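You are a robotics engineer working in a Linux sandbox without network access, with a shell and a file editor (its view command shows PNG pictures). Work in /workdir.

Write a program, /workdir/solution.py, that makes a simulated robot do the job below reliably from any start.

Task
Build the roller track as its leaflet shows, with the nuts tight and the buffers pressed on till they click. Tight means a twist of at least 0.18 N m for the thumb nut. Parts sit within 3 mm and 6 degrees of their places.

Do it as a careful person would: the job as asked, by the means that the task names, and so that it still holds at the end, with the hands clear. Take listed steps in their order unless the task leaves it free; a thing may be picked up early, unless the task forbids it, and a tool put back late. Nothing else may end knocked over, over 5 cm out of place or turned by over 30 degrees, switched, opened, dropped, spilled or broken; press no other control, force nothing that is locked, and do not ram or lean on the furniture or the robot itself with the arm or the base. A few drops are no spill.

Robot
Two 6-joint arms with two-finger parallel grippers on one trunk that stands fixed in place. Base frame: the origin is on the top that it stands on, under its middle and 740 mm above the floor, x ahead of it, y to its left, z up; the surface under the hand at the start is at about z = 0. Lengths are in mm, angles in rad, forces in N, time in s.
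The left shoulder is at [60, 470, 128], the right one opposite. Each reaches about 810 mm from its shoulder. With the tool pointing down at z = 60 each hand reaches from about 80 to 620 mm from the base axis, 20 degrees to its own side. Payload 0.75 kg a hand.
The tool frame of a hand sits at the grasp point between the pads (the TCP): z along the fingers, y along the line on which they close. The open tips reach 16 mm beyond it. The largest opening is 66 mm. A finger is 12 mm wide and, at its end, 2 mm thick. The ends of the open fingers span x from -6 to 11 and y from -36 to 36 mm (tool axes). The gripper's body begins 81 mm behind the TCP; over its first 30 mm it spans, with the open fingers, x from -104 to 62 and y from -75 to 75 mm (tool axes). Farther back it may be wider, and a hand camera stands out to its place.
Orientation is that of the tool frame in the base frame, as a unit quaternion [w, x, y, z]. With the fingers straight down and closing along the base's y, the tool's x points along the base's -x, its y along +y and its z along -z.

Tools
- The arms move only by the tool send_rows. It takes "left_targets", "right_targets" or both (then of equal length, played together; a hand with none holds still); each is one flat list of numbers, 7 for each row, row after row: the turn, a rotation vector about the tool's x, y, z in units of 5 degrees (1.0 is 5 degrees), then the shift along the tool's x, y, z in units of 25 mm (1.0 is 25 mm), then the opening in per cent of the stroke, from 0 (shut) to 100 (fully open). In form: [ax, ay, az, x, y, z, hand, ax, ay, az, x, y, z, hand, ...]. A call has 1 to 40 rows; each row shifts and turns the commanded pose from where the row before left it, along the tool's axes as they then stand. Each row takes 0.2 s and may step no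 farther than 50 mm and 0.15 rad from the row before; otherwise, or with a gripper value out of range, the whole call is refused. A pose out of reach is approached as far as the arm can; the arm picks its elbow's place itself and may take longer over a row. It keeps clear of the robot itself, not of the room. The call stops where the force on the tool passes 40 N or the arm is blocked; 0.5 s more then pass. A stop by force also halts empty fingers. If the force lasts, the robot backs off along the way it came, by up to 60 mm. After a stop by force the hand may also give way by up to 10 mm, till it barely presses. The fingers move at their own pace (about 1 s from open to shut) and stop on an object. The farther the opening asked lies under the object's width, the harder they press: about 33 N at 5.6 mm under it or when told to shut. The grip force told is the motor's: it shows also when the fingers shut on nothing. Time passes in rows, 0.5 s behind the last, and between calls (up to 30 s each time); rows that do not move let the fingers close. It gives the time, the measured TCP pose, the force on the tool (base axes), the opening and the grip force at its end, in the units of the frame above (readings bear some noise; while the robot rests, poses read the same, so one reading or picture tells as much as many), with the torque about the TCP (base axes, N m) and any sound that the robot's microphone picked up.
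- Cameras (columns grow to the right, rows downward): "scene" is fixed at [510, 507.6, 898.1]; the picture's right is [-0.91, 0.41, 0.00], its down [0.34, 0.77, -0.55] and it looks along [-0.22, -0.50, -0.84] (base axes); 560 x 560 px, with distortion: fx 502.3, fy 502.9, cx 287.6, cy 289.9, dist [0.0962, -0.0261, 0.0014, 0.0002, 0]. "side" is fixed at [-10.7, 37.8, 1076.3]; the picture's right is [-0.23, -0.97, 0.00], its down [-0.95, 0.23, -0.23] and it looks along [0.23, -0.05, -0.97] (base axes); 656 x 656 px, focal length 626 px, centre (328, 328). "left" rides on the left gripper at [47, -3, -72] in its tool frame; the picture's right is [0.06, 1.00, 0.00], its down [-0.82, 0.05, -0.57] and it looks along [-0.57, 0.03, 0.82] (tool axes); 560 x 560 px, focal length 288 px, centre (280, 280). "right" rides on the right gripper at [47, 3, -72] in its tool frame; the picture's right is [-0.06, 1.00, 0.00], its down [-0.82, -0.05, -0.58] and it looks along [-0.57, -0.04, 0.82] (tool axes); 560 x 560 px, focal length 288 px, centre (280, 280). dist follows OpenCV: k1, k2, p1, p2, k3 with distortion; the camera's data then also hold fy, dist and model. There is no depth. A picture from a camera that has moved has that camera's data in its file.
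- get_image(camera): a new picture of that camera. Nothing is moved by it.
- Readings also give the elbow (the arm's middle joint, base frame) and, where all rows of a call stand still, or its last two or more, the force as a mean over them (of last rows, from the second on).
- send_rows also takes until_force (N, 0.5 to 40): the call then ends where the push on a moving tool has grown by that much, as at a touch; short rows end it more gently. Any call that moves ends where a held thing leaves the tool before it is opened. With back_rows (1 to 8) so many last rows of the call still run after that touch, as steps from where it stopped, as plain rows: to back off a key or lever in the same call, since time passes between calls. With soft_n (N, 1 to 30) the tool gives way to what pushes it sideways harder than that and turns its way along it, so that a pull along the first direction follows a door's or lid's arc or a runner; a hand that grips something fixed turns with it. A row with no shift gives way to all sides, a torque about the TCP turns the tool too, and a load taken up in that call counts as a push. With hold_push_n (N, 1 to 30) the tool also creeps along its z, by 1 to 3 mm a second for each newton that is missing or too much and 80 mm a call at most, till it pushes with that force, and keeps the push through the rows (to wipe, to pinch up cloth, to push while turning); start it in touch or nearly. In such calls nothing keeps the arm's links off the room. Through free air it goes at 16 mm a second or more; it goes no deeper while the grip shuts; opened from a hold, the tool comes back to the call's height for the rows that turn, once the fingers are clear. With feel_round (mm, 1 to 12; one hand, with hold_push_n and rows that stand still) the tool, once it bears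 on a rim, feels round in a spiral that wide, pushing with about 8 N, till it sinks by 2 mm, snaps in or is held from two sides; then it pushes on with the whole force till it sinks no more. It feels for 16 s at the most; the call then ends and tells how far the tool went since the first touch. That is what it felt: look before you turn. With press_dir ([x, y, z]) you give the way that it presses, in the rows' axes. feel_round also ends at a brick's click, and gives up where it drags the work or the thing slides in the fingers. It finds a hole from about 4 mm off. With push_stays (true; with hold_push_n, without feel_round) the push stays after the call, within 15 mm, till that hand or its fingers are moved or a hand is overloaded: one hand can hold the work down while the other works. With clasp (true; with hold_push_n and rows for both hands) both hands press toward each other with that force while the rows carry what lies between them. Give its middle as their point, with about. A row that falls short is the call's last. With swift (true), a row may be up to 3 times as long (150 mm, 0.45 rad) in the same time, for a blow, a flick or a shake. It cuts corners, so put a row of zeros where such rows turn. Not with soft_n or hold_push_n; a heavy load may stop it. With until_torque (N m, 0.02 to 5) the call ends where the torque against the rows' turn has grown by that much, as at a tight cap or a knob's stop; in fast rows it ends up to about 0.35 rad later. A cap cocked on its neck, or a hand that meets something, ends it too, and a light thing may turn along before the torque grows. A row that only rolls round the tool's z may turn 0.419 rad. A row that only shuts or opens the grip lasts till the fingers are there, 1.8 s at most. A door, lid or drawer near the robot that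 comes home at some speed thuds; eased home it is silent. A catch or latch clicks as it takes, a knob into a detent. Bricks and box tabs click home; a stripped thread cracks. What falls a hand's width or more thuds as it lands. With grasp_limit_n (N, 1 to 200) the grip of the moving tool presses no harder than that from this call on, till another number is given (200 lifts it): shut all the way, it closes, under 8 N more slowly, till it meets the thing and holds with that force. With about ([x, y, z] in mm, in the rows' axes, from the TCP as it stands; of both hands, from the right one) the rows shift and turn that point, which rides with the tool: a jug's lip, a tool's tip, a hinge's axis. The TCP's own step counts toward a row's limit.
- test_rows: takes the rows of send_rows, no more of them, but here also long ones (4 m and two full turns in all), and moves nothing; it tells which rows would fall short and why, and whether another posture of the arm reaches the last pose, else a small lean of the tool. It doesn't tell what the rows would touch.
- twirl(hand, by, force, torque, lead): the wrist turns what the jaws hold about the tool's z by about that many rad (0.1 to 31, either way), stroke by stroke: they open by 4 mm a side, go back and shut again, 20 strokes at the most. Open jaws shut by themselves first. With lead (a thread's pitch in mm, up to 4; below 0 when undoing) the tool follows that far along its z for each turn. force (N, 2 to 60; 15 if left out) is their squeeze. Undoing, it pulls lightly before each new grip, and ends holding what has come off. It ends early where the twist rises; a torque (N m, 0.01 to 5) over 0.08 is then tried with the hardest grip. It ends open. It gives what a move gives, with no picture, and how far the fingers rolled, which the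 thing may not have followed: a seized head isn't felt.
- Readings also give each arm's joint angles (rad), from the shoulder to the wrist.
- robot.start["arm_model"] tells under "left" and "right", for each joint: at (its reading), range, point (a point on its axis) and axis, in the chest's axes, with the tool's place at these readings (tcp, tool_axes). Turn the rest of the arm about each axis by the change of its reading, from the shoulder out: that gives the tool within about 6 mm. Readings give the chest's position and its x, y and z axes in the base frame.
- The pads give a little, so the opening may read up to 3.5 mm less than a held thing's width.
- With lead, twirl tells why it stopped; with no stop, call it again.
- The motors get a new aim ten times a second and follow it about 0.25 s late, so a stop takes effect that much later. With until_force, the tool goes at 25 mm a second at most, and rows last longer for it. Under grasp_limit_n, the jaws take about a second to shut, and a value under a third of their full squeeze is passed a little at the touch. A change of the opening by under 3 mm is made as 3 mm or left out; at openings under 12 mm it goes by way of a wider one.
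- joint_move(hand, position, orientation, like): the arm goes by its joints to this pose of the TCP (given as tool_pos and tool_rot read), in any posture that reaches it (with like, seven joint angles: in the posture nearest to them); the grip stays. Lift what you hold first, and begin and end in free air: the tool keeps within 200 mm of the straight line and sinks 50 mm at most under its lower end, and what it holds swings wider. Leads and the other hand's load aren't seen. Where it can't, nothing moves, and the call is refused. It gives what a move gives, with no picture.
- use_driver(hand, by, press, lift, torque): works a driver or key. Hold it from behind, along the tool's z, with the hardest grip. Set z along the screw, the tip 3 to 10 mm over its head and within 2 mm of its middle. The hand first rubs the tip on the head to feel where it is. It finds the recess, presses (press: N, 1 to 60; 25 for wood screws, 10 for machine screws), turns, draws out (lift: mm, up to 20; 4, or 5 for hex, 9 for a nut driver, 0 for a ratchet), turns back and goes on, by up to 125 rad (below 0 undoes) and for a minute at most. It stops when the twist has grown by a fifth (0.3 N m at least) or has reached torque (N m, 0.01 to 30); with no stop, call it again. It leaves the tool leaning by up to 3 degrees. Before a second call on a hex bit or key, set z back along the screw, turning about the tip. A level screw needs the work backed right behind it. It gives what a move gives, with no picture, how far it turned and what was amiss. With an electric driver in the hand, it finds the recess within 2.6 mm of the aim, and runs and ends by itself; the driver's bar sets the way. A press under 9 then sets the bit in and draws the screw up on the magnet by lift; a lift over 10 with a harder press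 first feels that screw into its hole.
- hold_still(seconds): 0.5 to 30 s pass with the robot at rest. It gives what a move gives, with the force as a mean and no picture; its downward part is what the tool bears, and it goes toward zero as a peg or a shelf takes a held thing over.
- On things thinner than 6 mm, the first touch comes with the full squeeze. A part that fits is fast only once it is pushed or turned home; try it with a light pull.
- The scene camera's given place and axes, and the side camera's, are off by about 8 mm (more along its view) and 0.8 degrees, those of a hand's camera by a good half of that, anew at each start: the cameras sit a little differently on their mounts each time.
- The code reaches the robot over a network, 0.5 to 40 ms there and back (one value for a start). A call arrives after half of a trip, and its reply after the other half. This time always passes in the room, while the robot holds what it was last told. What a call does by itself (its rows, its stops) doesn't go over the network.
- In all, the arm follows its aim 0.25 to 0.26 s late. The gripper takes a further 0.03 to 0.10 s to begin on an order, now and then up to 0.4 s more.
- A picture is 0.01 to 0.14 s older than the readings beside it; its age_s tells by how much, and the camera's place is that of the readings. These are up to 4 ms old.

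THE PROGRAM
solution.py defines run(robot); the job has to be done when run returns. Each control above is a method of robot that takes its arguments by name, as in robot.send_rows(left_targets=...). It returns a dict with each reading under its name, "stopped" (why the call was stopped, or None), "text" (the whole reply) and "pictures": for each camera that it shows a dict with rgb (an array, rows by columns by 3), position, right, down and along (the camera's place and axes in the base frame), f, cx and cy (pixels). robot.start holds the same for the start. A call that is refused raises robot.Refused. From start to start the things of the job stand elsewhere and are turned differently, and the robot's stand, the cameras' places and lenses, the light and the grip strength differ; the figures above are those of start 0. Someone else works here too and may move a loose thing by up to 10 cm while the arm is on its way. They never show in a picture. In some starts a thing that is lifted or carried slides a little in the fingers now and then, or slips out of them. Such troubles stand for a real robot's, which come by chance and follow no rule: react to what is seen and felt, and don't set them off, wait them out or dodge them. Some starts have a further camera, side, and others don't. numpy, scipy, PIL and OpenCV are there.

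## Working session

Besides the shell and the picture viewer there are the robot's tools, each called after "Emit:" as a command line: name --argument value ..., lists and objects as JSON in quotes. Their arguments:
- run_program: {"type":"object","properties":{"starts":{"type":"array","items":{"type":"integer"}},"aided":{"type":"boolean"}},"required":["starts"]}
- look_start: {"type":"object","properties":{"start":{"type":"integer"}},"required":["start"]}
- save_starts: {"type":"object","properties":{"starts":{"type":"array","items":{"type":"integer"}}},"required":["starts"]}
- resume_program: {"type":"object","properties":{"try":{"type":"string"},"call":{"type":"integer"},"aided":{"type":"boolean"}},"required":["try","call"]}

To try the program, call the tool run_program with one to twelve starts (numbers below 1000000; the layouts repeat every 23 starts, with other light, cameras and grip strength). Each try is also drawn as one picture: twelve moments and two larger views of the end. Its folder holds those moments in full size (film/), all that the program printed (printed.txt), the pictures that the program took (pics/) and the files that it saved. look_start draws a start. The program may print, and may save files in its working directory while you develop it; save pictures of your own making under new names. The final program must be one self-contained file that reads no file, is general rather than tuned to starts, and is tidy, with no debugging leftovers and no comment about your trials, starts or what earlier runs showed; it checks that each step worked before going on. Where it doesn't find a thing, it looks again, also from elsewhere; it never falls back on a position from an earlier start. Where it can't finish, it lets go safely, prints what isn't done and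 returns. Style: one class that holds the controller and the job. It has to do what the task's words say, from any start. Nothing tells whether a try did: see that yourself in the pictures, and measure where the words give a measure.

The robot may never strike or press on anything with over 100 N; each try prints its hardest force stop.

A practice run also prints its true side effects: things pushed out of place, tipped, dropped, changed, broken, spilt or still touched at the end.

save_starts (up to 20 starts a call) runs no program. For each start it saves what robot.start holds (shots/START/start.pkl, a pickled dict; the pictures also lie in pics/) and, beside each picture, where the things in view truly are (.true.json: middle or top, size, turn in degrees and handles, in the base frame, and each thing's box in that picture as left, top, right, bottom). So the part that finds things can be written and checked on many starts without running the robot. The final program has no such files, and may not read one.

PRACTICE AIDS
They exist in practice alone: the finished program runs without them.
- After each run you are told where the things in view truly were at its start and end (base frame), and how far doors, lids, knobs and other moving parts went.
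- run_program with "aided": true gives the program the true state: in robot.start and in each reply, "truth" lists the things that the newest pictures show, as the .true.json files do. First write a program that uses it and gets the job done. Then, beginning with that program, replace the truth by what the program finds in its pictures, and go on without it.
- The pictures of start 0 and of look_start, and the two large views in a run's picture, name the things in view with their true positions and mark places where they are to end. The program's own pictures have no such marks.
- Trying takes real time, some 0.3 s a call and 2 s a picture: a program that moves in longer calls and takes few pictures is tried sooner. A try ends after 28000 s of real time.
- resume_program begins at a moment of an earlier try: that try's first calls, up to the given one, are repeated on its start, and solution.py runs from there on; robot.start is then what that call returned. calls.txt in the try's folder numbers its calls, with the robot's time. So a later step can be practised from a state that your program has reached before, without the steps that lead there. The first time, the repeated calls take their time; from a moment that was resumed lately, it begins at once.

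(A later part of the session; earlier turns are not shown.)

View /tmp/a.png

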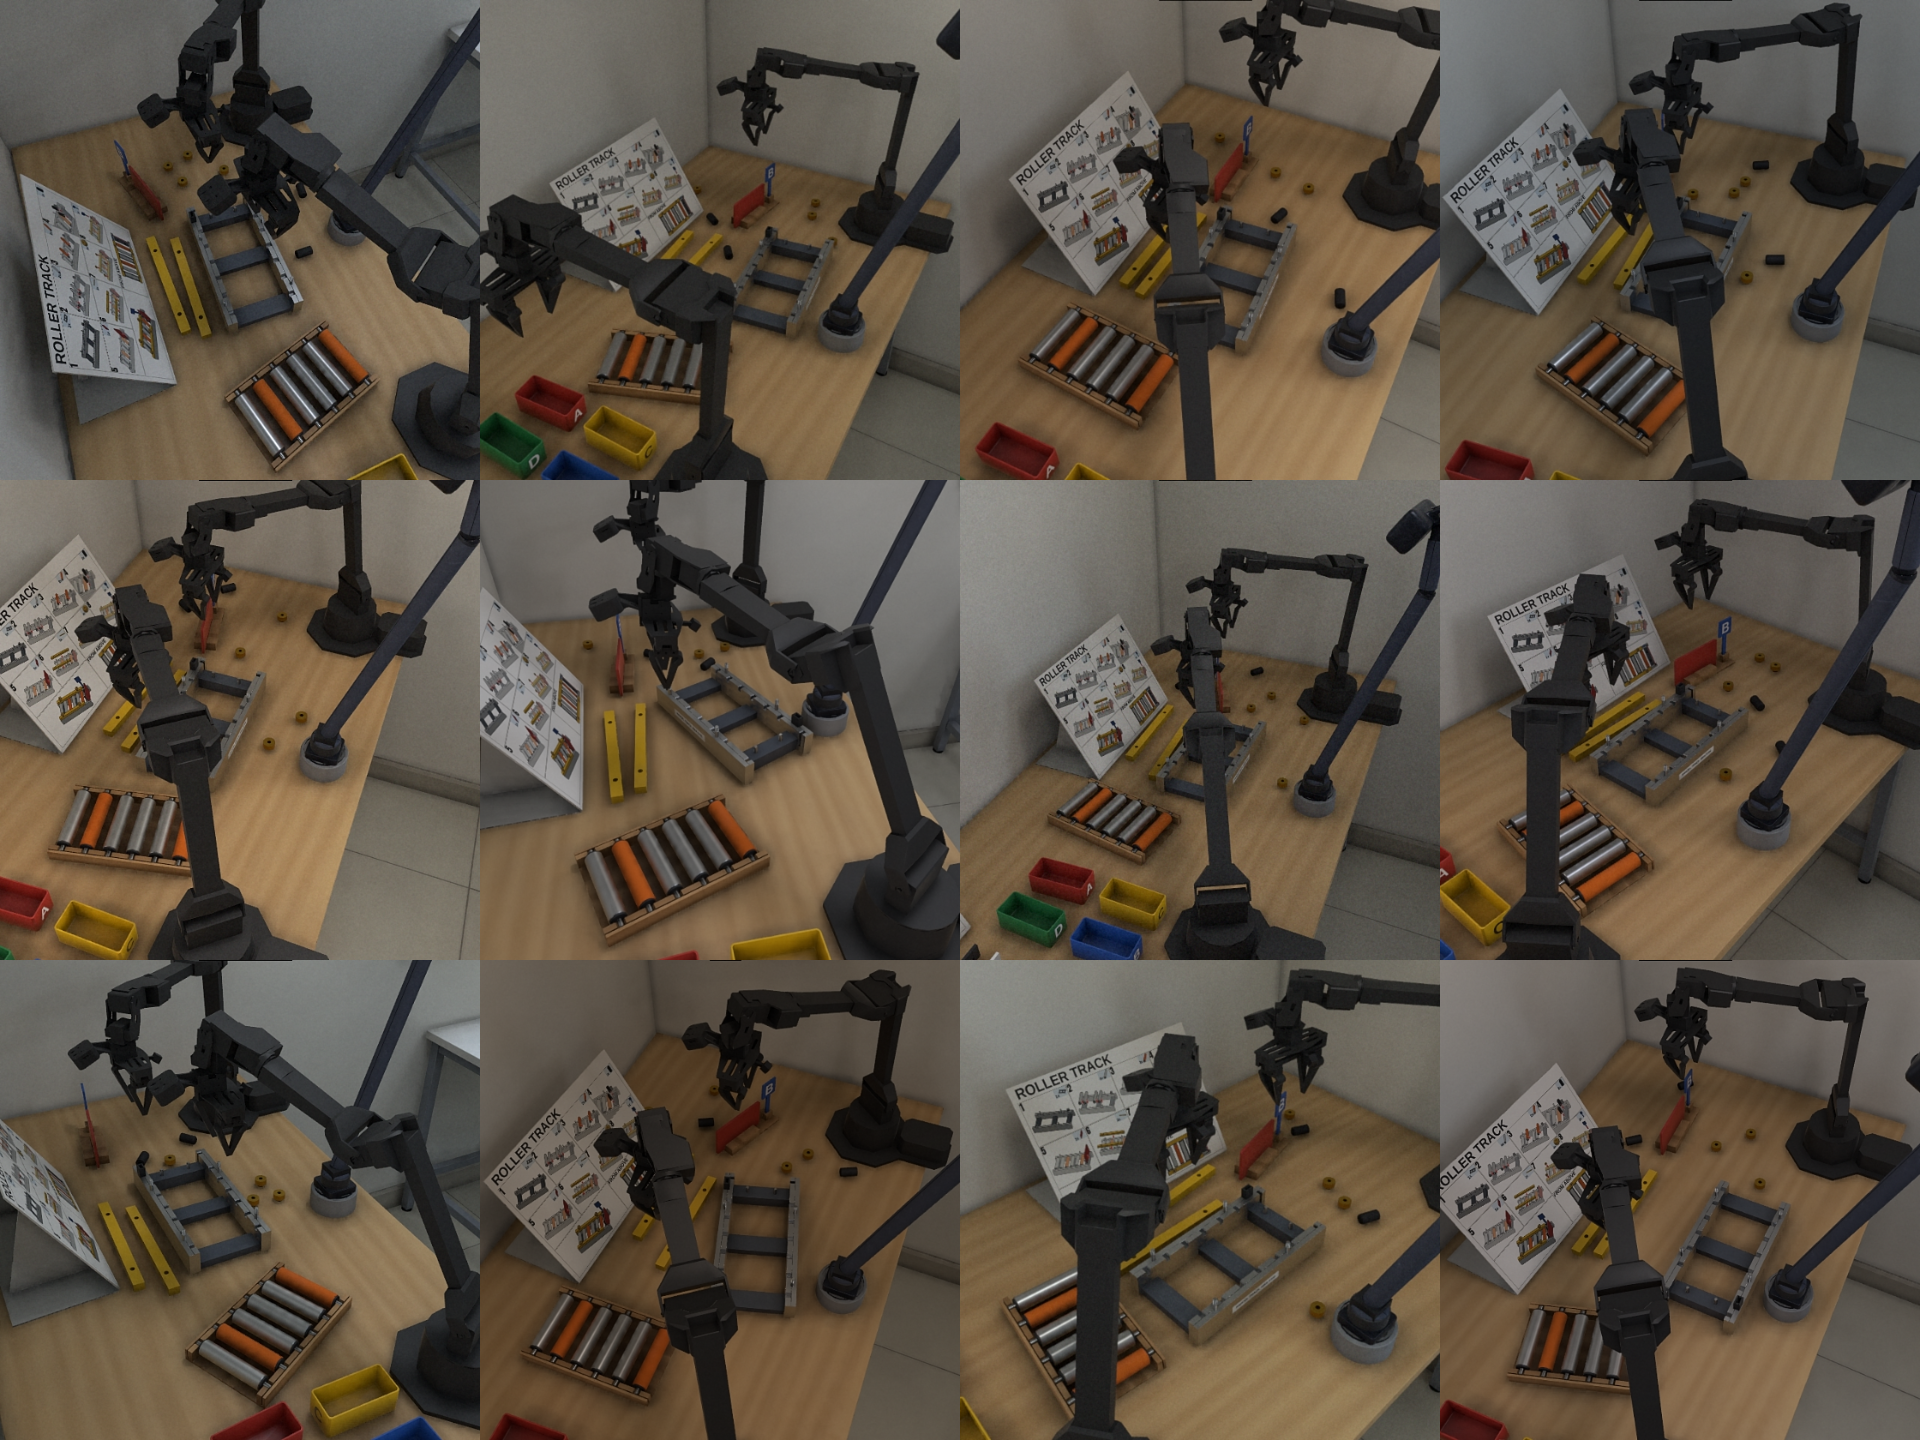

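View /tmp/b.png

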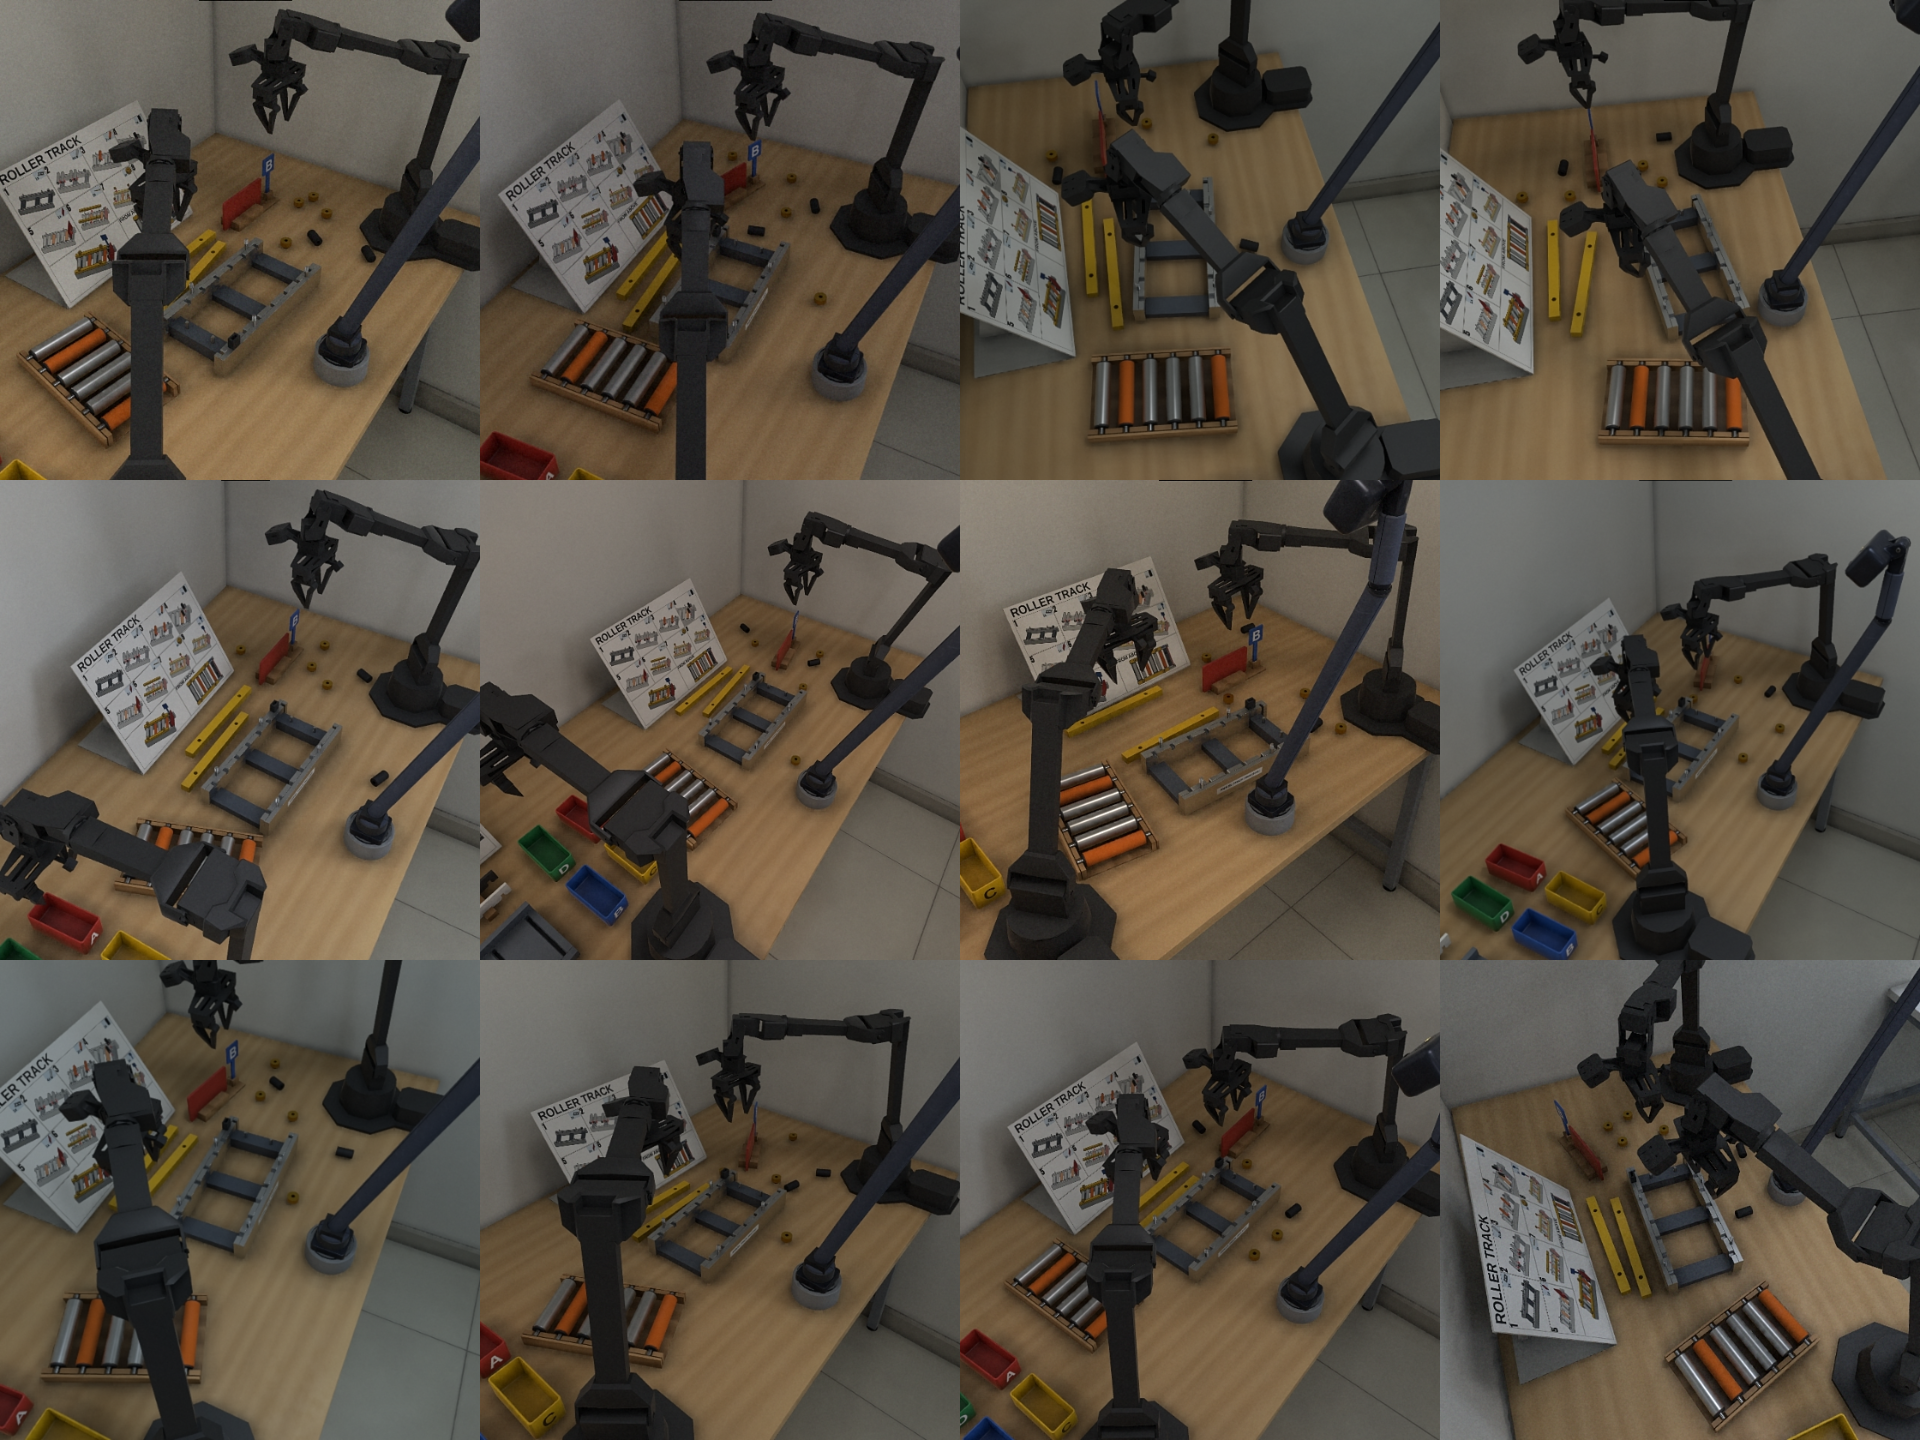

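View /tmp/c.png

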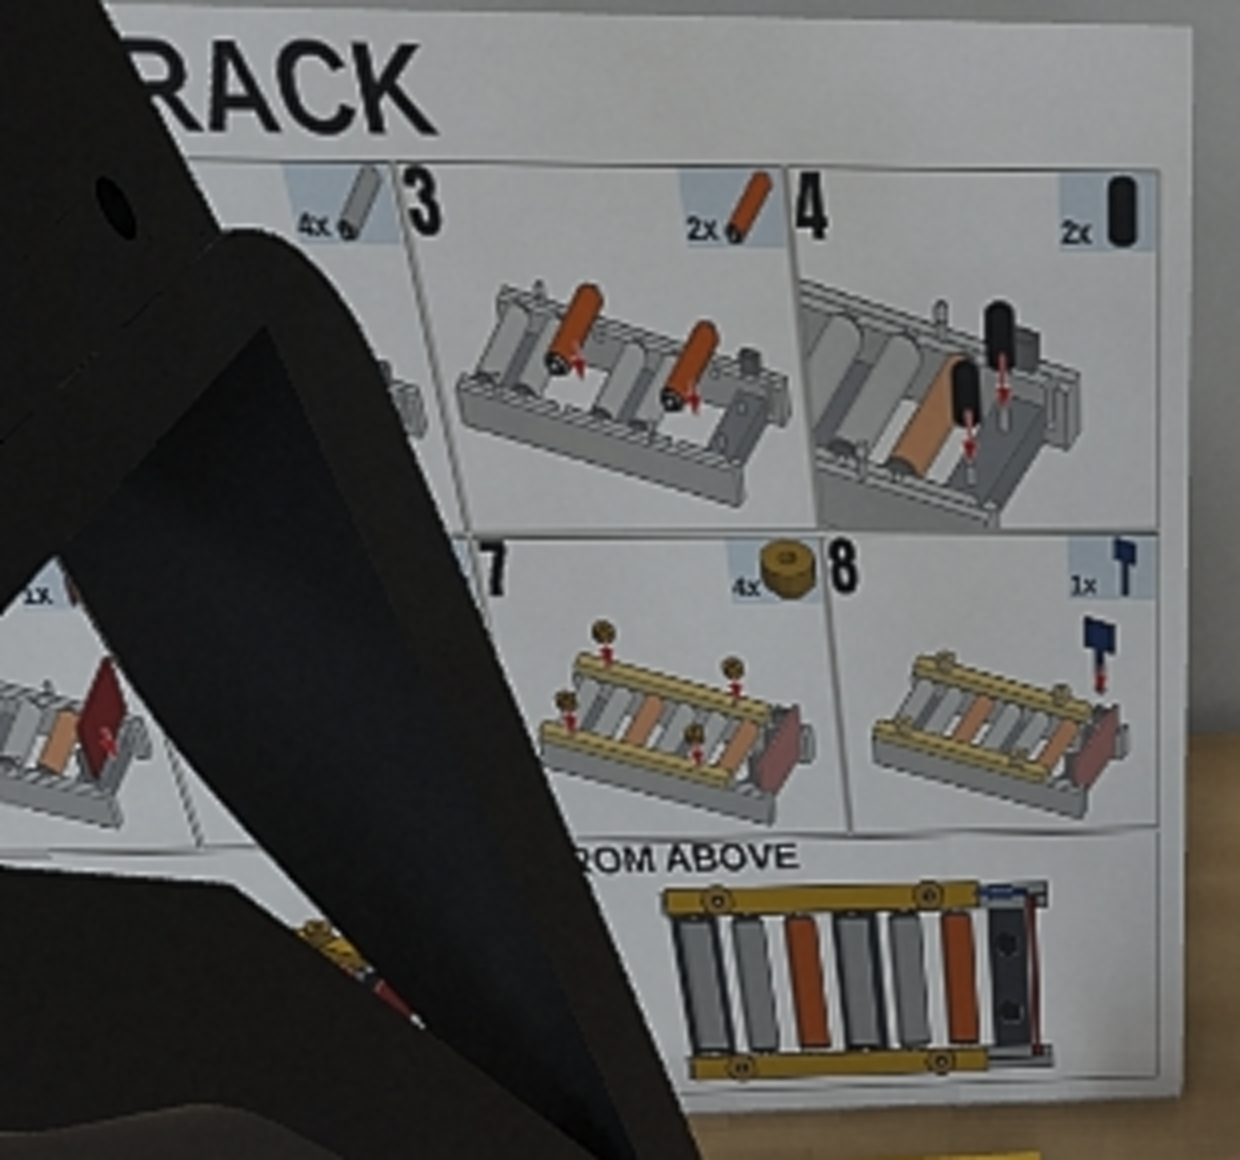

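```bash
cd /workdir; cat > truthlib.py <<'E'
import json,glob
def truth(i):
    T={}
    for f in glob.glob(f'/workdir/shots/{i}/pics/*.true.json'):
        for t in json.load(open(f))['things']:
            T[(t['name'],tuple(t['centre']))]=t
    return [T[k] for k in sorted(T)]
E
python3 -c "
from truthlib import *
import pickle
for i in range(23):
    d=pickle.load(open(f'shots/{i}/start.pkl','rb'))
    T=truth(i)
    print('==',i,'L',d['left_tool_pos'],'R',d['right_tool_pos'],'chest',d['chest position'], list(d['pictures']))
    s={}
    for t in T: s.setdefault(t['name'],[]).append((int(t['centre'][0]),int(t['centre'][1]),int(t['yaw'])))
    print('  ',' | '.join(k.split()[-1][:4]+' '+' '.join(f'{a},{b},{c}' for a,b,c in v) for k,v in s.items() if k!='steel roller'))
print({t['name']:(t['size'],t['foot_top_z']) for i in range(23) for t in truth(i)})
print({(t['name'],tuple(t['size']),t['tilt'] if 'roller' not in t['name'] else 0,tuple(t['foot_top_z']) if 'roller' not in t['name'] else 0) for i in range(23) for t in truth(i)})
"; python3 -c "
import cv2, numpy as np
ims=[cv2.resize(cv2.imread(f'/workdir/shots/{i}/pics/000_side.png'),(480,480)) for i in range(12)]
cv2.imwrite('/tmp/a.png',np.vstack([np.hstack(ims[r*4:r*4+4]) for r in range(3)]))"
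```

```text
== 0 L [280.5, 77.7, 277.1] R [308.9, -173.3, 253.6] chest [-0.1, -0.1, 128.2] ['scene', 'right', 'left', 'side']
   roll 189,286,14 360,327,14 | rail 424,-5,-93 470,-32,-90 | flag 463,-390,-77 | buff 49,-158,78 137,22,-73 | plat 440,-286,-77 | nut 213,-312,111 334,-316,163 352,-386,120 | fram 289,-20,-94
== 1 L [396.1, 469.7, 266.9] R [371.7, -331.3, 271.2] chest [0.0, -0.1, 128.0] ['scene', 'right', 'left', 'side']
   roll 187,232,20 353,293,20 | rail 421,-63,-90 491,-40,-86 | flag 386,-439,-97 | buff 365,-146,29 483,-266,-36 | plat 399,-333,-97 | nut 141,-323,-80 238,-417,-23 256,-488,-133 | fram 189,-99,-83
== 2 L [352.5, 39.8, 225.7] R [332.7, -343.7, 293.4] chest [-0.2, 0.2, 128.1] ['scene', 'right', 'left', 'side']
   roll 297,241,-2 473,235,-2 | rail 428,-70,-91 473,-78,-91 | flag 426,-444,-89 | buff 57,-118,32 267,-286,77 | plat 423,-337,-89 | nut 336,-425,165 525,-488,102 612,-387,-89 | fram 275,-65,-84
== 3 L [342.1, 94.4, 249.7] R [364.0, -206.4, 227.5] chest [0.1, -0.0, 128.0] ['scene', 'right', 'left', 'side']
   roll 202,304,-17 371,253,-17 | rail 414,-77,-88 480,-64,-95 | flag 508,-430,-69 | buff 122,-136,21 250,-463,-42 | plat 469,-330,-69 | nut 164,-63,132 266,-382,-165 372,-289,-88 | fram 292,-59,-91
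== 4 L [329.3, 132.3, 227.1] R [321.4, -148.9, 228.0] chest [0.0, 0.1, 128.1] ['scene', 'right', 'left', 'side']
   roll 196,275,12 369,311,12 | rail 402,-19,-93 458,-48,85 | flag 421,-418,-76 | buff 419,-523,-136 498,-406,48 | plat 395,-314,-76 | nut 81,-110,-133 123,-6,27 290,-273,141 | fram 276,-14,-89
== 5 L [345.0, 80.5, 227.0] R [326.3, -261.6, 249.9] chest [-0.0, 0.0, 128.0] ['scene', 'right', 'left', 'side']
   roll 270,275,18 437,328,18 | rail 405,1,-94 462,16,-88 | flag 424,-369,-94 | buff 213,-285,44 350,-365,57 | plat 432,-263,-94 | nut 150,-366,21 225,-343,-153 517,-452,-127 | fram 207,-32,114
== 6 L [289.6, 19.8, 257.4] R [360.0, -337.7, 261.0] chest [-0.2, -0.1, 128.0] ['scene', 'right', 'left', 'side']
   roll 311,259,-9 485,232,-9 | rail 414,-69,-87 503,-121,-89 | flag 426,-440,-64 | buff 335,-562,109 530,-392,72 | plat 380,-343,-64 | nut 115,-338,40 244,-435,89 279,-342,-121 | fram 287,-65,-91
== 7 L [345.7, 78.3, 227.1] R [431.2, -329.2, 227.8] chest [0.0, -0.2, 128.1] ['scene', 'right', 'left', 'side']
   roll 133,278,-8 307,253,-8 | rail 428,-42,-92 476,-38,91 | flag 430,-441,-94 | buff 100,-220,-119 242,-328,152 | plat 438,-334,-94 | nut 145,-73,-151 300,-493,54 340,-343,0 | fram 293,-76,-88
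== 8 L [286.9, 47.3, 266.8] R [355.4, -220.9, 227.8] chest [-0.0, -0.1, 127.9] ['scene', 'right', 'left', 'side']
   roll 196,218,27 352,298,27 | rail 410,-27,-91 461,-65,-92 | flag 395,-532,-99 | buff 188,-377,-147 320,-339,-127 | plat 411,-426,-99 | nut 97,-67,53 108,-135,117 157,-76,26 | fram 280,-94,-90
== 9 L [341.0, 98.2, 267.5] R [302.0, -186.1, 298.5] chest [0.0, -0.2, 128.1] ['scene', 'right', 'left', 'side']
   roll 292,290,1 468,293,1 | rail 371,-43,-92 452,-94,-92 | flag 321,-429,-112 | buff 73,-323,26 456,-347,-70 | plat 362,-330,-112 | nut 180,-340,103 214,-280,-2 609,-324,94 | fram 201,-43,-73
== 10 L [341.3, 95.7, 226.1] R [364.9, -204.4, 227.7] chest [-0.1, -0.1, 128.0] ['scene', 'right', 'left', 'side']
   roll 209,352,-6 384,334,-6 | rail 393,82,-89 480,12,-83 | flag 475,-318,-74 | buff 163,-244,70 460,-381,12 | plat 446,-215,-74 | nut 81,15,-106 284,-272,122 524,-416,14 | fram 261,46,-88
== 11 L [339.3, 101.2, 227.6] R [388.7, -317.3, 260.6] chest [-0.0, -0.2, 128.0] ['scene', 'right', 'left', 'side']
   roll 217,244,19 384,300,19 | rail 418,-58,-89 461,-44,-91 | flag 443,-439,-86 | buff 491,-520,56 516,-270,-51 | plat 435,-332,-86 | nut 255,-421,-59 317,-342,31 621,-255,-116 | fram 160,-45,90
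== 12 L [350.3, 55.7, 227.1] R [314.2, -276.6, 310.3] chest [-0.0, 0.0, 128.2] ['scene', 'right', 'left', 'side']
   roll 250,291,-11 423,259,-11 | rail 378,-43,-84 441,-64,-91 | flag 415,-409,-93 | buff 96,-333,-138 228,-320,-35 | plat 420,-302,-93 | nut 251,-425,137 315,-474,-160 332,-429,178 | fram 240,-26,87
== 13 L [290.7, -0.0, 226.4] R [301.5, -291.0, 325.1] chest [-0.0, 0.2, 128.1] ['scene', 'right', 'left', 'side']
   roll 276,171,2 452,178,2 | rail 435,-66,-86 492,-136,-88 | flag 406,-520,-109 | buff 220,-482,117 314,-330,-175 | plat 440,-418,-109 | nut 98,-179,-39 276,-426,53 318,-570,-177 | fram 292,-108,-89
== 14 L [348.4, 64.4, 247.8] R [333.9, -251.8, 227.8] chest [0.0, 0.1, 127.9] ['scene', 'right', 'left', 'side']
   roll 243,299,-6 418,279,-6 | rail 420,-1,-91 464,-85,-91 | flag 404,-444,-92 | buff 119,-15,69 525,-286,81 | plat 408,-337,-92 | nut 142,-340,-27 264,-276,124 297,-421,-106 | fram 279,-34,-97
== 15 L [290.4, -0.1, 225.7] R [362.1, -425.1, 275.7] chest [-0.0, 0.0, 128.0] ['scene', 'right', 'left', 'side']
   roll 142,203,-9 316,175,-9 | rail 408,-123,80 475,-171,-90 | flag 365,-575,-89 | buff 182,-569,-93 448,-490,-99 | plat 364,-468,-89 | nut 206,-400,-144 433,-386,-138 547,-399,-158 | fram 187,-130,-81
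== 16 L [395.5, 470.4, 204.6] R [296.2, -296.6, 344.5] chest [-0.1, -0.0, 128.0] ['scene', 'right', 'left', 'side']
   roll 188,198,19 354,255,19 | rail 405,-59,-91 449,-150,-92 | flag 418,-497,-92 | buff 34,-165,172 195,-481,153 | plat 421,-390,-92 | nut 268,-399,152 341,-547,40 537,-414,106 | fram 260,-78,-94
== 17 L [396.5, 471.1, 279.6] R [308.8, -407.8, 283.6] chest [0.0, 0.1, 128.1] ['scene', 'right', 'left', 'side']
   roll 175,233,-7 350,211,-7 | rail 420,-191,-85 479,-148,-92 | flag 377,-550,-78 | buff 254,-483,-129 571,-520,-92 | plat 355,-445,-78 | nut 91,-59,29 222,-343,-91 259,-537,-71 | fram 269,-123,-89
== 18 L [344.5, 83.1, 227.5] R [345.7, -235.5, 228.6] chest [0.0, 0.1, 127.9] ['scene', 'right', 'left', 'side']
   roll 131,290,-14 301,248,-14 | rail 332,-19,88 497,26,-93 | flag 408,-369,-91 | buff 128,-289,180 557,-492,84 | plat 410,-262,-91 | nut 228,-370,-112 343,-211,142 522,-298,-47 | fram 183,-52,-97
== 19 L [332.5, 123.0, 226.9] R [314.5, -162.8, 227.3] chest [-0.2, 0.1, 128.0] ['scene', 'right', 'left', 'side']
   roll 174,314,-17 342,261,-17 | rail 427,-11,-89 478,-52,-88 | flag 432,-462,-71 | buff 184,-386,86 620,-321,-18 | plat 397,-361,-71 | nut 131,-77,125 297,-395,-7 373,-240,-130 | fram 288,-26,-91
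== 20 L [336.5, 113.1, 226.5] R [383.3, -299.0, 228.2] chest [0.0, -0.1, 128.2] ['scene', 'right', 'left', 'side']
   roll 174,278,22 337,344,22 | rail 417,-46,-95 467,-54,-90 | flag 406,-408,-101 | buff 54,-277,-92 298,-449,-28 | plat 427,-303,-101 | nut 117,-99,-18 212,-346,86 317,-384,-133 | fram 246,-82,-88
== 21 L [331.4, 126.0, 227.6] R [367.2, -200.3, 226.8] chest [0.0, 0.1, 128.0] ['scene', 'right', 'left', 'side']
   roll 186,271,27 343,350,27 | rail 414,-6,-91 478,23,-95 | flag 467,-431,-61 | buff 199,-394,-65 236,-283,76 | plat 416,-337,-61 | nut 133,-97,-122 288,-286,-12 425,-221,111 | fram 285,-37,-86
== 22 L [332.9, 122.8, 272.3] R [361.9, -210.1, 227.3] chest [0.0, -0.1, 128.0] ['scene', 'right', 'left', 'side']
   roll 300,288,0 476,289,0 | rail 415,-20,-90 470,-43,89 | flag 417,-443,-88 | buff 155,-217,141 537,-320,162 | plat 414,-337,-88 | nut 143,-128,-60 152,-44,104 564,-462,-95 | fram 297,-71,-91
{'brake roller': ([28.0, 149.0, 28.0], [6.0, 38.0]), 'guide rail': ([272.0, 22.0, 18.0], [0.0, 18.0]), 'route flag': ([46.0, 5.0, 120.0], [6.0, 126.0]), 'rubber buffer': ([22.0, 22.0, 40.0], [0.0, 22.0]), 'steel roller': ([28.0, 149.0, 28.0], [6.0, 38.0]), 'stop plate': ([150.0, 6.0, 78.0], [6.0, 84.0]), 'thumb nut': ([27.0, 27.0, 18.0], [0.0, 18.0]), 'track frame': ([337.0, 174.0, 76.0], [0.0, 76.0])}
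{('brake roller', (28.0, 149.0, 28.0), 0, 0), ('thumb nut', (27.0, 27.0, 18.0), 0, (0.0, 18.0)), ('guide rail', (272.0, 22.0, 18.0), 0, (0.0, 18.0)), ('steel roller', (28.0, 149.0, 28.0), 0, 0), ('stop plate', (150.0, 6.0, 78.0), 0, (6.0, 84.0)), ('route flag', (46.0, 5.0, 120.0), 0, (6.0, 126.0)), ('track frame', (337.0, 174.0, 76.0), 0, (0.0, 76.0)), ('rubber buffer', (22.0, 22.0, 40.0), 90, (0.0, 22.0))}
```

View /tmp/a.png

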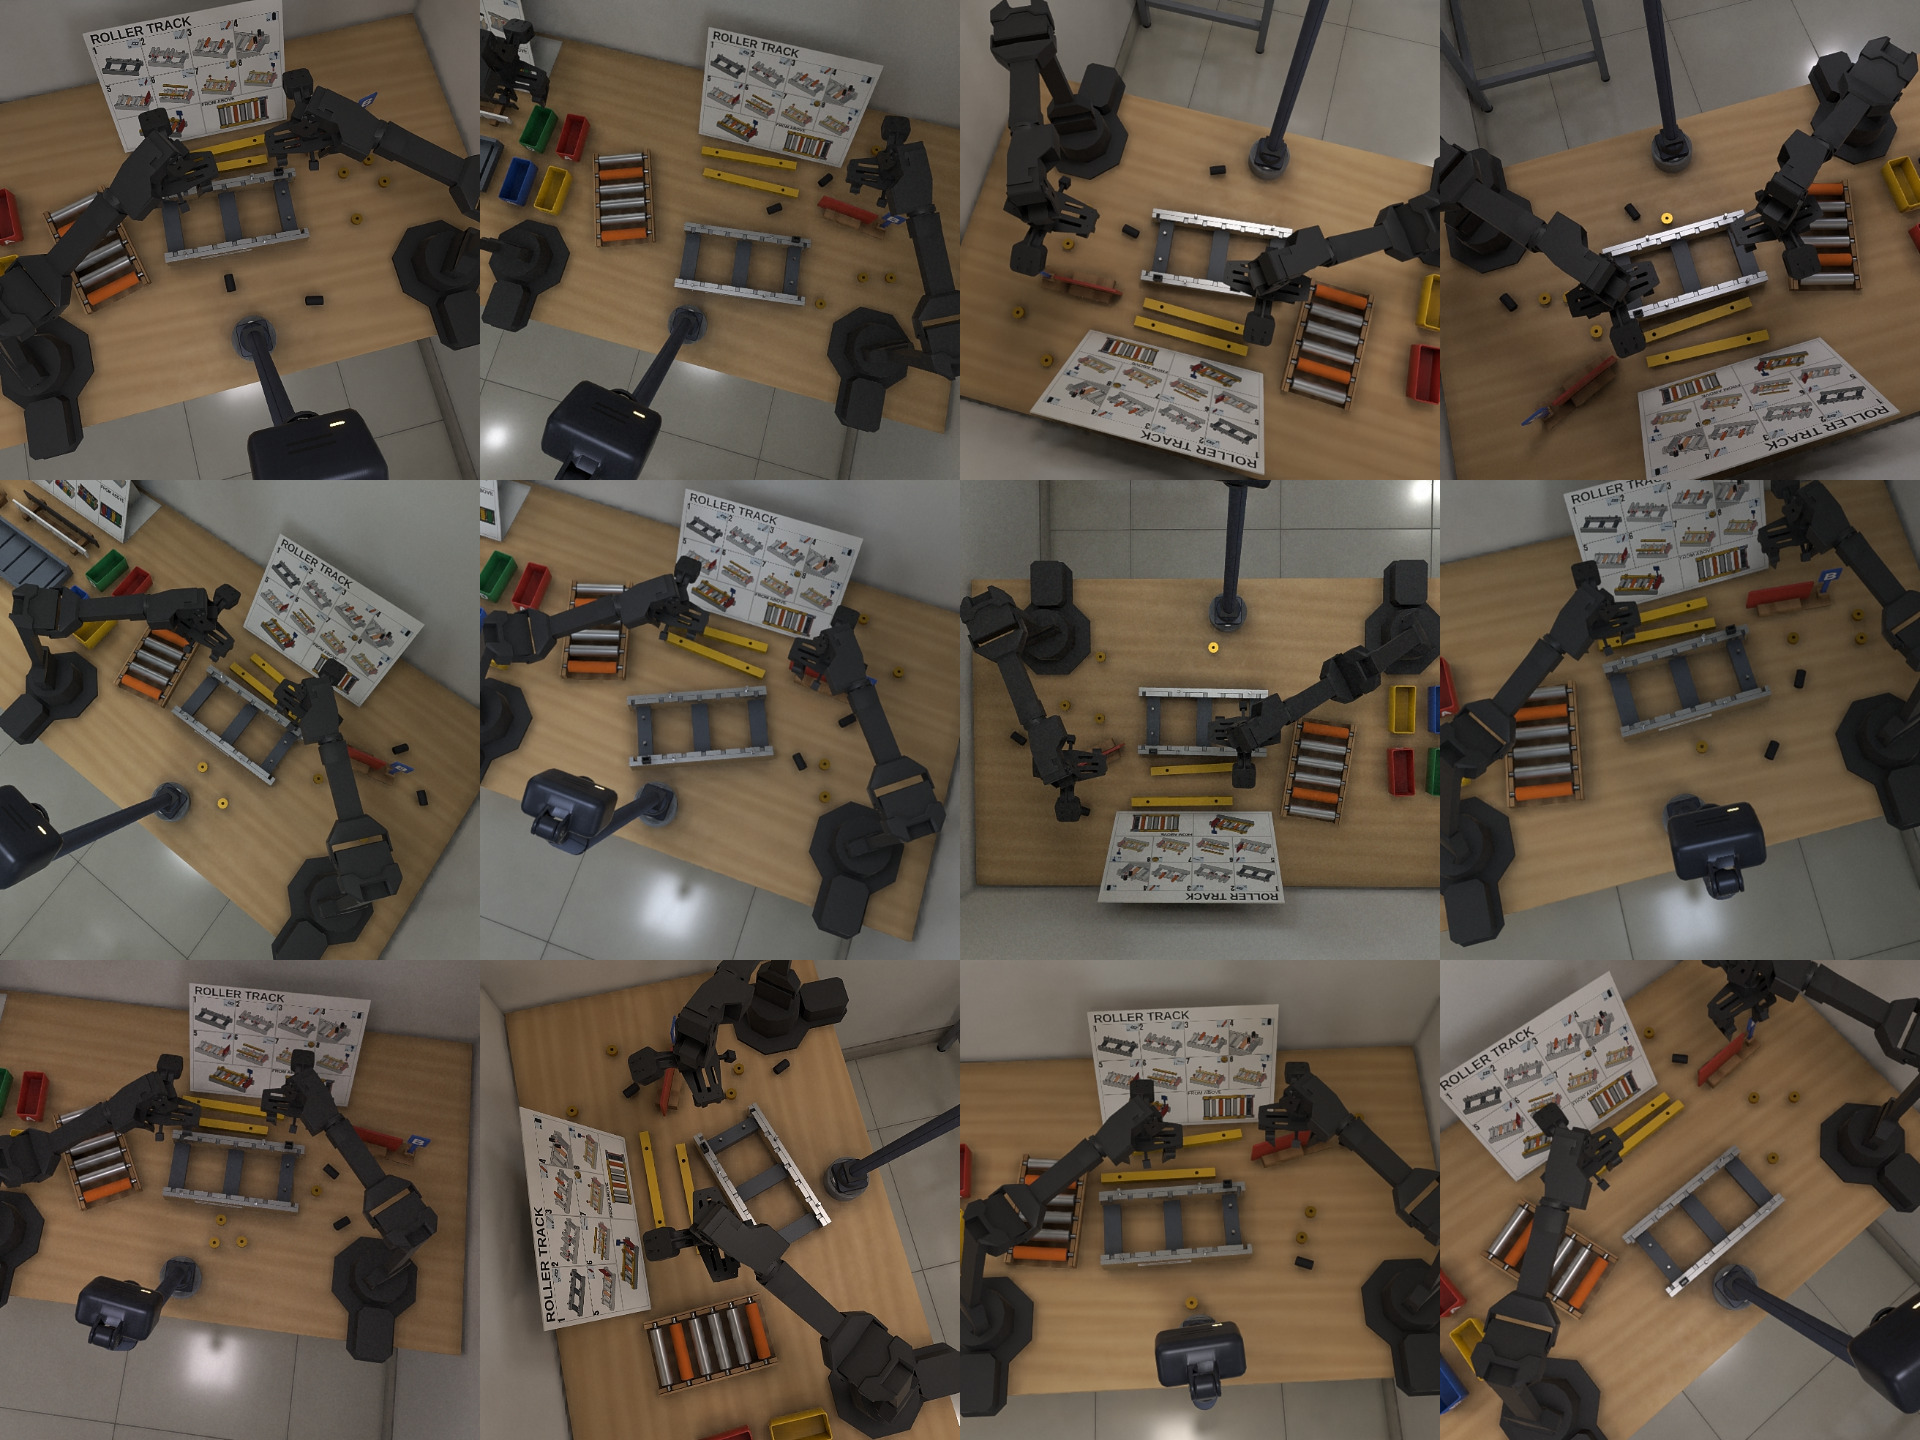

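Emit:
look_start --start 1

```text
time: 0.0
left_tool_pos: [396.1, 469.7, 266.9]
left_tool_rot: [-0.004, 0.0, 1.0, 0.002]
left_contact_force: [-0.1, 0.2, 0.3]
left_wrist_torque: [0.02, 0.0, 0.02]
left_grip_width: 66.1
left_grip_force: 0.0
left_joint angles: [0.003, -0.065, 0.0, 1.517, -0.003, 1.7, 0.002]
left_elbow: [100.1, 470.1, 431.1]
right_tool_pos: [371.7, -331.3, 271.2]
right_tool_rot: [-0.004, 0.0, 1.0, -0.002]
right_contact_force: [0.0, -0.7, 0.1]
right_wrist_torque: [0.0, -0.01, -0.05]
right_grip_width: 66.1
right_grip_force: 0.1
right_joint angles: [0.417, -0.045, 0.0, 1.48, 0.002, 1.716, 0.417]
right_elbow: [102.1, -451.0, 430.2]
chest position: [0.0, -0.1, 128.0]
chest axes: [[1.0, 0.0, 0.0], [0.0, 1.0, 0.0], [0.0, 0.0, 1.0]]
pictures: runs/003_start1/pics/000_scene.png, runs/003_start1/pics/000_right.png, runs/003_start1/pics/000_left.png, runs/003_start1/pics/000_side.png
```

View /workdir/runs/003_start1/pics/000_side.png

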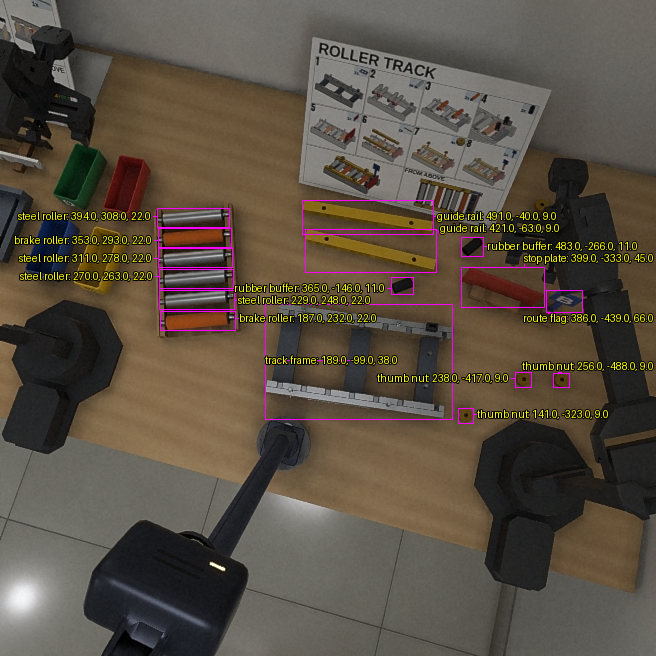

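```bash
cd /workdir; ls -R runs | head -30; python3 -c "
import json
for f in ['scene','side','left','right']:
    d=json.load(open(f'shots/1/pics/000_{f}.true.json')); print(f,d.keys(), {k for t in d['things'] for k in t})
import pickle
for i in range(23):
    d=pickle.load(open(f'shots/{i}/start.pkl','rb'))
    print(i,[(c,p['rgb'].shape[0],p['f'],'dist' in p, p['position'].round().tolist() if c in('scene','side') else '') for c,p in d['pictures'].items()])
"; pip list 2>/dev/null; which gcc g++ cc
```

```text
runs:
003_start1

runs/003_start1:
pics

runs/003_start1/pics:
000_left.json
000_left.png
000_right.json
000_right.png
000_scene.json
000_scene.png
000_side.json
000_side.png
scene dict_keys(['time_s', 'things']) {'yaw', 'box', 'name', 'foot_top_z', 'tilt', 'size', 'centre'}
side dict_keys(['time_s', 'things']) {'yaw', 'box', 'name', 'foot_top_z', 'tilt', 'size', 'centre'}
left dict_keys(['time_s', 'things']) {'yaw', 'box', 'name', 'foot_top_z', 'tilt', 'size', 'centre'}
right dict_keys(['time_s', 'things']) {'yaw', 'box', 'name', 'foot_top_z', 'tilt', 'size', 'centre'}
0 [('scene', 560, 502.3, True, [510.0, 508.0, 898.0]), ('right', 560, 288.3, False, ''), ('left', 560, 288.3, False, ''), ('side', 656, 626.5, False, [-11.0, 38.0, 1076.0])]
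1 [('scene', 560, 688.0, True, [-241.0, 959.0, 936.0]), ('right', 560, 288.3, False, ''), ('left', 560, 288.3, False, ''), ('side', 656, 573.1, False, [2.0, -95.0, 1133.0])]
2 [('scene', 560, 755.7, True, [-103.0, 747.0, 1061.0]), ('right', 560, 288.3, False, ''), ('left', 560, 288.3, False, ''), ('side', 656, 624.9, False, [478.0, -50.0, 1111.0])]
3 [('scene', 560, 755.7, True, [-57.0, 893.0, 1007.0]), ('right', 560, 288.3, False, ''), ('left', 560, 288.3, False, ''), ('side', 656, 643.8, False, [538.0, -148.0, 1069.0])]
4 [('scene', 560, 755.7, True, [-139.0, 896.0, 1055.0]), ('right', 560, 288.3, False, ''), ('left', 560, 288.3, False, ''), ('side', 656, 575.7, False, [25.0, -213.0, 1159.0])]
5 [('scene', 560, 574.9, True, [387.0, 811.0, 675.0]), ('right', 560, 288.3, False, ''), ('left', 560, 288.3, False, ''), ('side', 656, 823.6, False, [-184.0, -212.0, 1406.0])]
6 [('scene', 560, 755.7, True, [-212.0, 1238.0, 1050.0]), ('right', 560, 288.3, False, ''), ('left', 560, 288.3, False, ''), ('side', 656, 738.5, False, [220.0, -49.0, 1475.0])]
7 [('scene', 560, 755.7, True, [-440.0, 764.0, 922.0]), ('right', 560, 288.3, False, ''), ('left', 560, 288.3, False, ''), ('side', 656, 901.2, False, [-172.0, 43.0, 1420.0])]
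8 [('scene', 560, 755.7, True, [670.0, 943.0, 856.0]), ('right', 560, 288.3, False, ''), ('left', 560, 288.3, False, ''), ('side', 656, 809.9, False, [-155.0, -168.0, 1464.0])]
9 [('scene', 560, 745.9, True, [-33.0, 714.0, 1183.0]), ('right', 560, 288.3, False, ''), ('left', 560, 288.3, False, ''), ('side', 656, 630.2, False, [365.0, 189.0, 1102.0])]
10 [('scene', 560, 678.4, True, [-254.0, 586.0, 802.0]), ('right', 560, 288.3, False, ''), ('left', 560, 288.3, False, ''), ('side', 656, 885.4, False, [-225.0, 7.0, 1440.0])]
11 [('scene', 560, 755.7, True, [-111.0, 730.0, 1190.0]), ('right', 560, 288.3, False, ''), ('left', 560, 288.3, False, ''), ('side', 656, 667.0, False, [41.0, 143.0, 1128.0])]
12 [('scene', 560, 755.7, True, [-295.0, 803.0, 918.0]), ('right', 560, 288.3, False, ''), ('left', 560, 288.3, False, ''), ('side', 656, 573.4, False, [-24.0, -56.0, 1054.0])]
13 [('scene', 560, 755.7, True, [-149.0, 774.0, 996.0]), ('right', 560, 288.3, False, ''), ('left', 560, 288.3, False, ''), ('side', 656, 852.5, False, [606.0, -282.0, 1466.0])]
14 [('scene', 560, 741.3, True, [348.0, 740.0, 1161.0]), ('right', 560, 288.3, False, ''), ('left', 560, 288.3, False, ''), ('side', 656, 583.3, False, [77.0, -66.0, 1070.0])]
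15 [('scene', 560, 745.2, True, [284.0, 736.0, 1109.0]), ('right', 560, 288.3, False, ''), ('left', 560, 288.3, False, ''), ('side', 656, 597.1, False, [-24.0, -152.0, 1090.0])]
16 [('scene', 560, 747.6, True, [-146.0, 809.0, 1154.0]), ('right', 560, 288.3, False, ''), ('left', 560, 288.3, False, ''), ('side', 656, 558.9, False, [-82.0, 22.0, 1131.0])]
17 [('scene', 560, 481.7, True, [-168.0, 644.0, 918.0]), ('right', 560, 288.3, False, ''), ('left', 560, 288.3, False, ''), ('side', 656, 750.3, False, [-239.0, 90.0, 1536.0])]
18 [('scene', 560, 755.7, True, [-594.0, 705.0, 972.0]), ('right', 560, 288.3, False, ''), ('left', 560, 288.3, False, ''), ('side', 656, 657.5, False, [41.0, 45.0, 1191.0])]
19 [('scene', 560, 755.7, True, [-355.0, 1138.0, 1234.0]), ('right', 560, 288.3, False, ''), ('left', 560, 288.3, False, ''), ('side', 656, 759.9, False, [338.0, -287.0, 1470.0])]
20 [('scene', 560, 595.9, True, [-84.0, 581.0, 893.0]), ('right', 560, 288.3, False, ''), ('left', 560, 288.3, False, ''), ('side', 656, 625.5, False, [-130.0, -93.0, 1121.0])]
21 [('scene', 560, 533.4, True, [-261.0, 625.0, 756.0]), ('right', 560, 288.3, False, ''), ('left', 560, 288.3, False, ''), ('side', 656, 670.7, False, [-169.0, -76.0, 1109.0])]
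22 [('scene', 560, 724.8, True, [-298.0, 720.0, 1171.0]), ('right', 560, 288.3, False, ''), ('left', 560, 288.3, False, ''), ('side', 656, 901.2, False, [-78.0, 73.0, 1507.0])]which: no gcc in (/usr/local/sbin:/usr/local/bin:/usr/sbin:/usr/bin:/sbin:/bin)
which: no g++ in (/usr/local/sbin:/usr/local/bin:/usr/sbin:/usr/bin:/sbin:/bin)
which: no cc in (/usr/local/sbin:/usr/local/bin:/usr/sbin:/usr/bin:/sbin:/bin)
```

```bash
cd /workdir; cat > solution.py <<'E'
import numpy as np, time, os, pickle, sys
from scipy.spatial.transform import Rotation as Rot

def q2R(q): return Rot.from_quat([q[1],q[2],q[3],q[0]]).as_matrix()
def Rz(a): return Rot.from_rotvec([0,0,a]).as_matrix()
def Ry(a): return Rot.from_rotvec([0,a,0]).as_matrix()
DOWN=np.diag([-1.,1,-1])
def ori(yaw=0,pitch=0): return Rz(np.radians(yaw))@Ry(np.radians(pitch))@DOWN

class C:
    def __init__(s,r):
        s.r=r; s.last=r.start; s.log=[]
        s.cmd={h:(np.array(r.start[h+'_tool_pos']),q2R(r.start[h+'_tool_rot'])) for h in('left','right')}
    def meas(s,h): return np.array(s.last[h+'_tool_pos']),q2R(s.last[h+'_tool_rot'])
    def move(s,h,p,R,g=100,step=40,**k):
        p0,R0=s.cmd[h]; p=np.array(p,float)
        rv=Rot.from_matrix(R0.T@R).as_rotvec()
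        n=int(max(1,np.ceil(np.linalg.norm(p-p0)/step),np.ceil(np.linalg.norm(rv)/0.14)))
        rows=[];Rc=R0
        for i in range(n):
            rows+=list(np.degrees(rv/n)/5)+list(Rc.T@(p-p0)/n/25)+[g]
            Rc=Rc@Rot.from_rotvec(rv/n).as_matrix()
        t=time.time()
        s.last=s.r.send_rows(**{h+'_targets':[float(x) for x in rows]},**k)
        s.cmd[h]=(p,R)
        pm,Rm=s.meas(h)
        print(h,'goal',p,'err',(pm-p).round(1),np.degrees(Rot.from_matrix(Rm@R.T).as_rotvec()).round(1),'F',s.last[h+'_contact_force'],s.last['stopped'],list(s.last.get('pictures',{})),round(time.time()-t,2))
    def pic(s,c):
        t=time.time()
        o=s.r.get_image(camera=c)
        s.log.append((c,o))
        print('pic',c,len(s.log),round(time.time()-t,2))
        return o

def run(robot):
    print(os.getcwd(),os.listdir('.'),[x for x in dir(robot) if not x.startswith('_')], os.path.exists('/workdir/truthlib.py'))
    c=C(robot)
    c.move('left',[250,330,250],ori())
    print(c.last['text']); print(c.last.keys())
    c.move('right',[330,-100,250],ori())
    o=c.pic('right'); print(o['text'], o.keys())
    c.move('right',[430,-80,200],ori(0,-20),step=30); c.pic('right')
    c.move('right',[430,40,200],ori(0,-20),step=30); c.pic('right')
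    c.move('right',[260,-30,200],ori(0,30)); c.pic('right')
    c.move('right',[260,-130,130],ori(0,20)); c.pic('right')
    c.move('right',[260,-30,130],ori(0,20)); c.pic('right')
    c.move('right',[260,60,130],ori(0,20)); c.pic('right')
    c.move('right',[330,-130,110],ori(0,0)); c.pic('right')
    c.move('right',[330,-30,110],ori(0,0)); c.pic('right')
    c.move('right',[330,60,110],ori(0,0)); c.pic('right')
    c.move('right',[290,-150,120],ori(90,0)); c.pic('right')
    c.move('right',[290,-50,120],ori(90,0)); c.pic('right')
    c.move('right',[380,-320,170],ori(0,0)); c.pic('right')
    c.move('right',[330,-330,60],ori(0,0)); c.pic('right')
    c.move('right',[230,-300,60],ori(0,0)); c.pic('right')
    c.move('right',[230,-300,200],ori(0,0)); c.pic('scene')
    c.move('left',[280,310,150],ori(14,20)); c.pic('left')
    c.move('left',[280,310,90],ori(14,0)); c.pic('left')
    pickle.dump(c.log,open('log.pkl','wb'))
E
```

```text
(no output)
```

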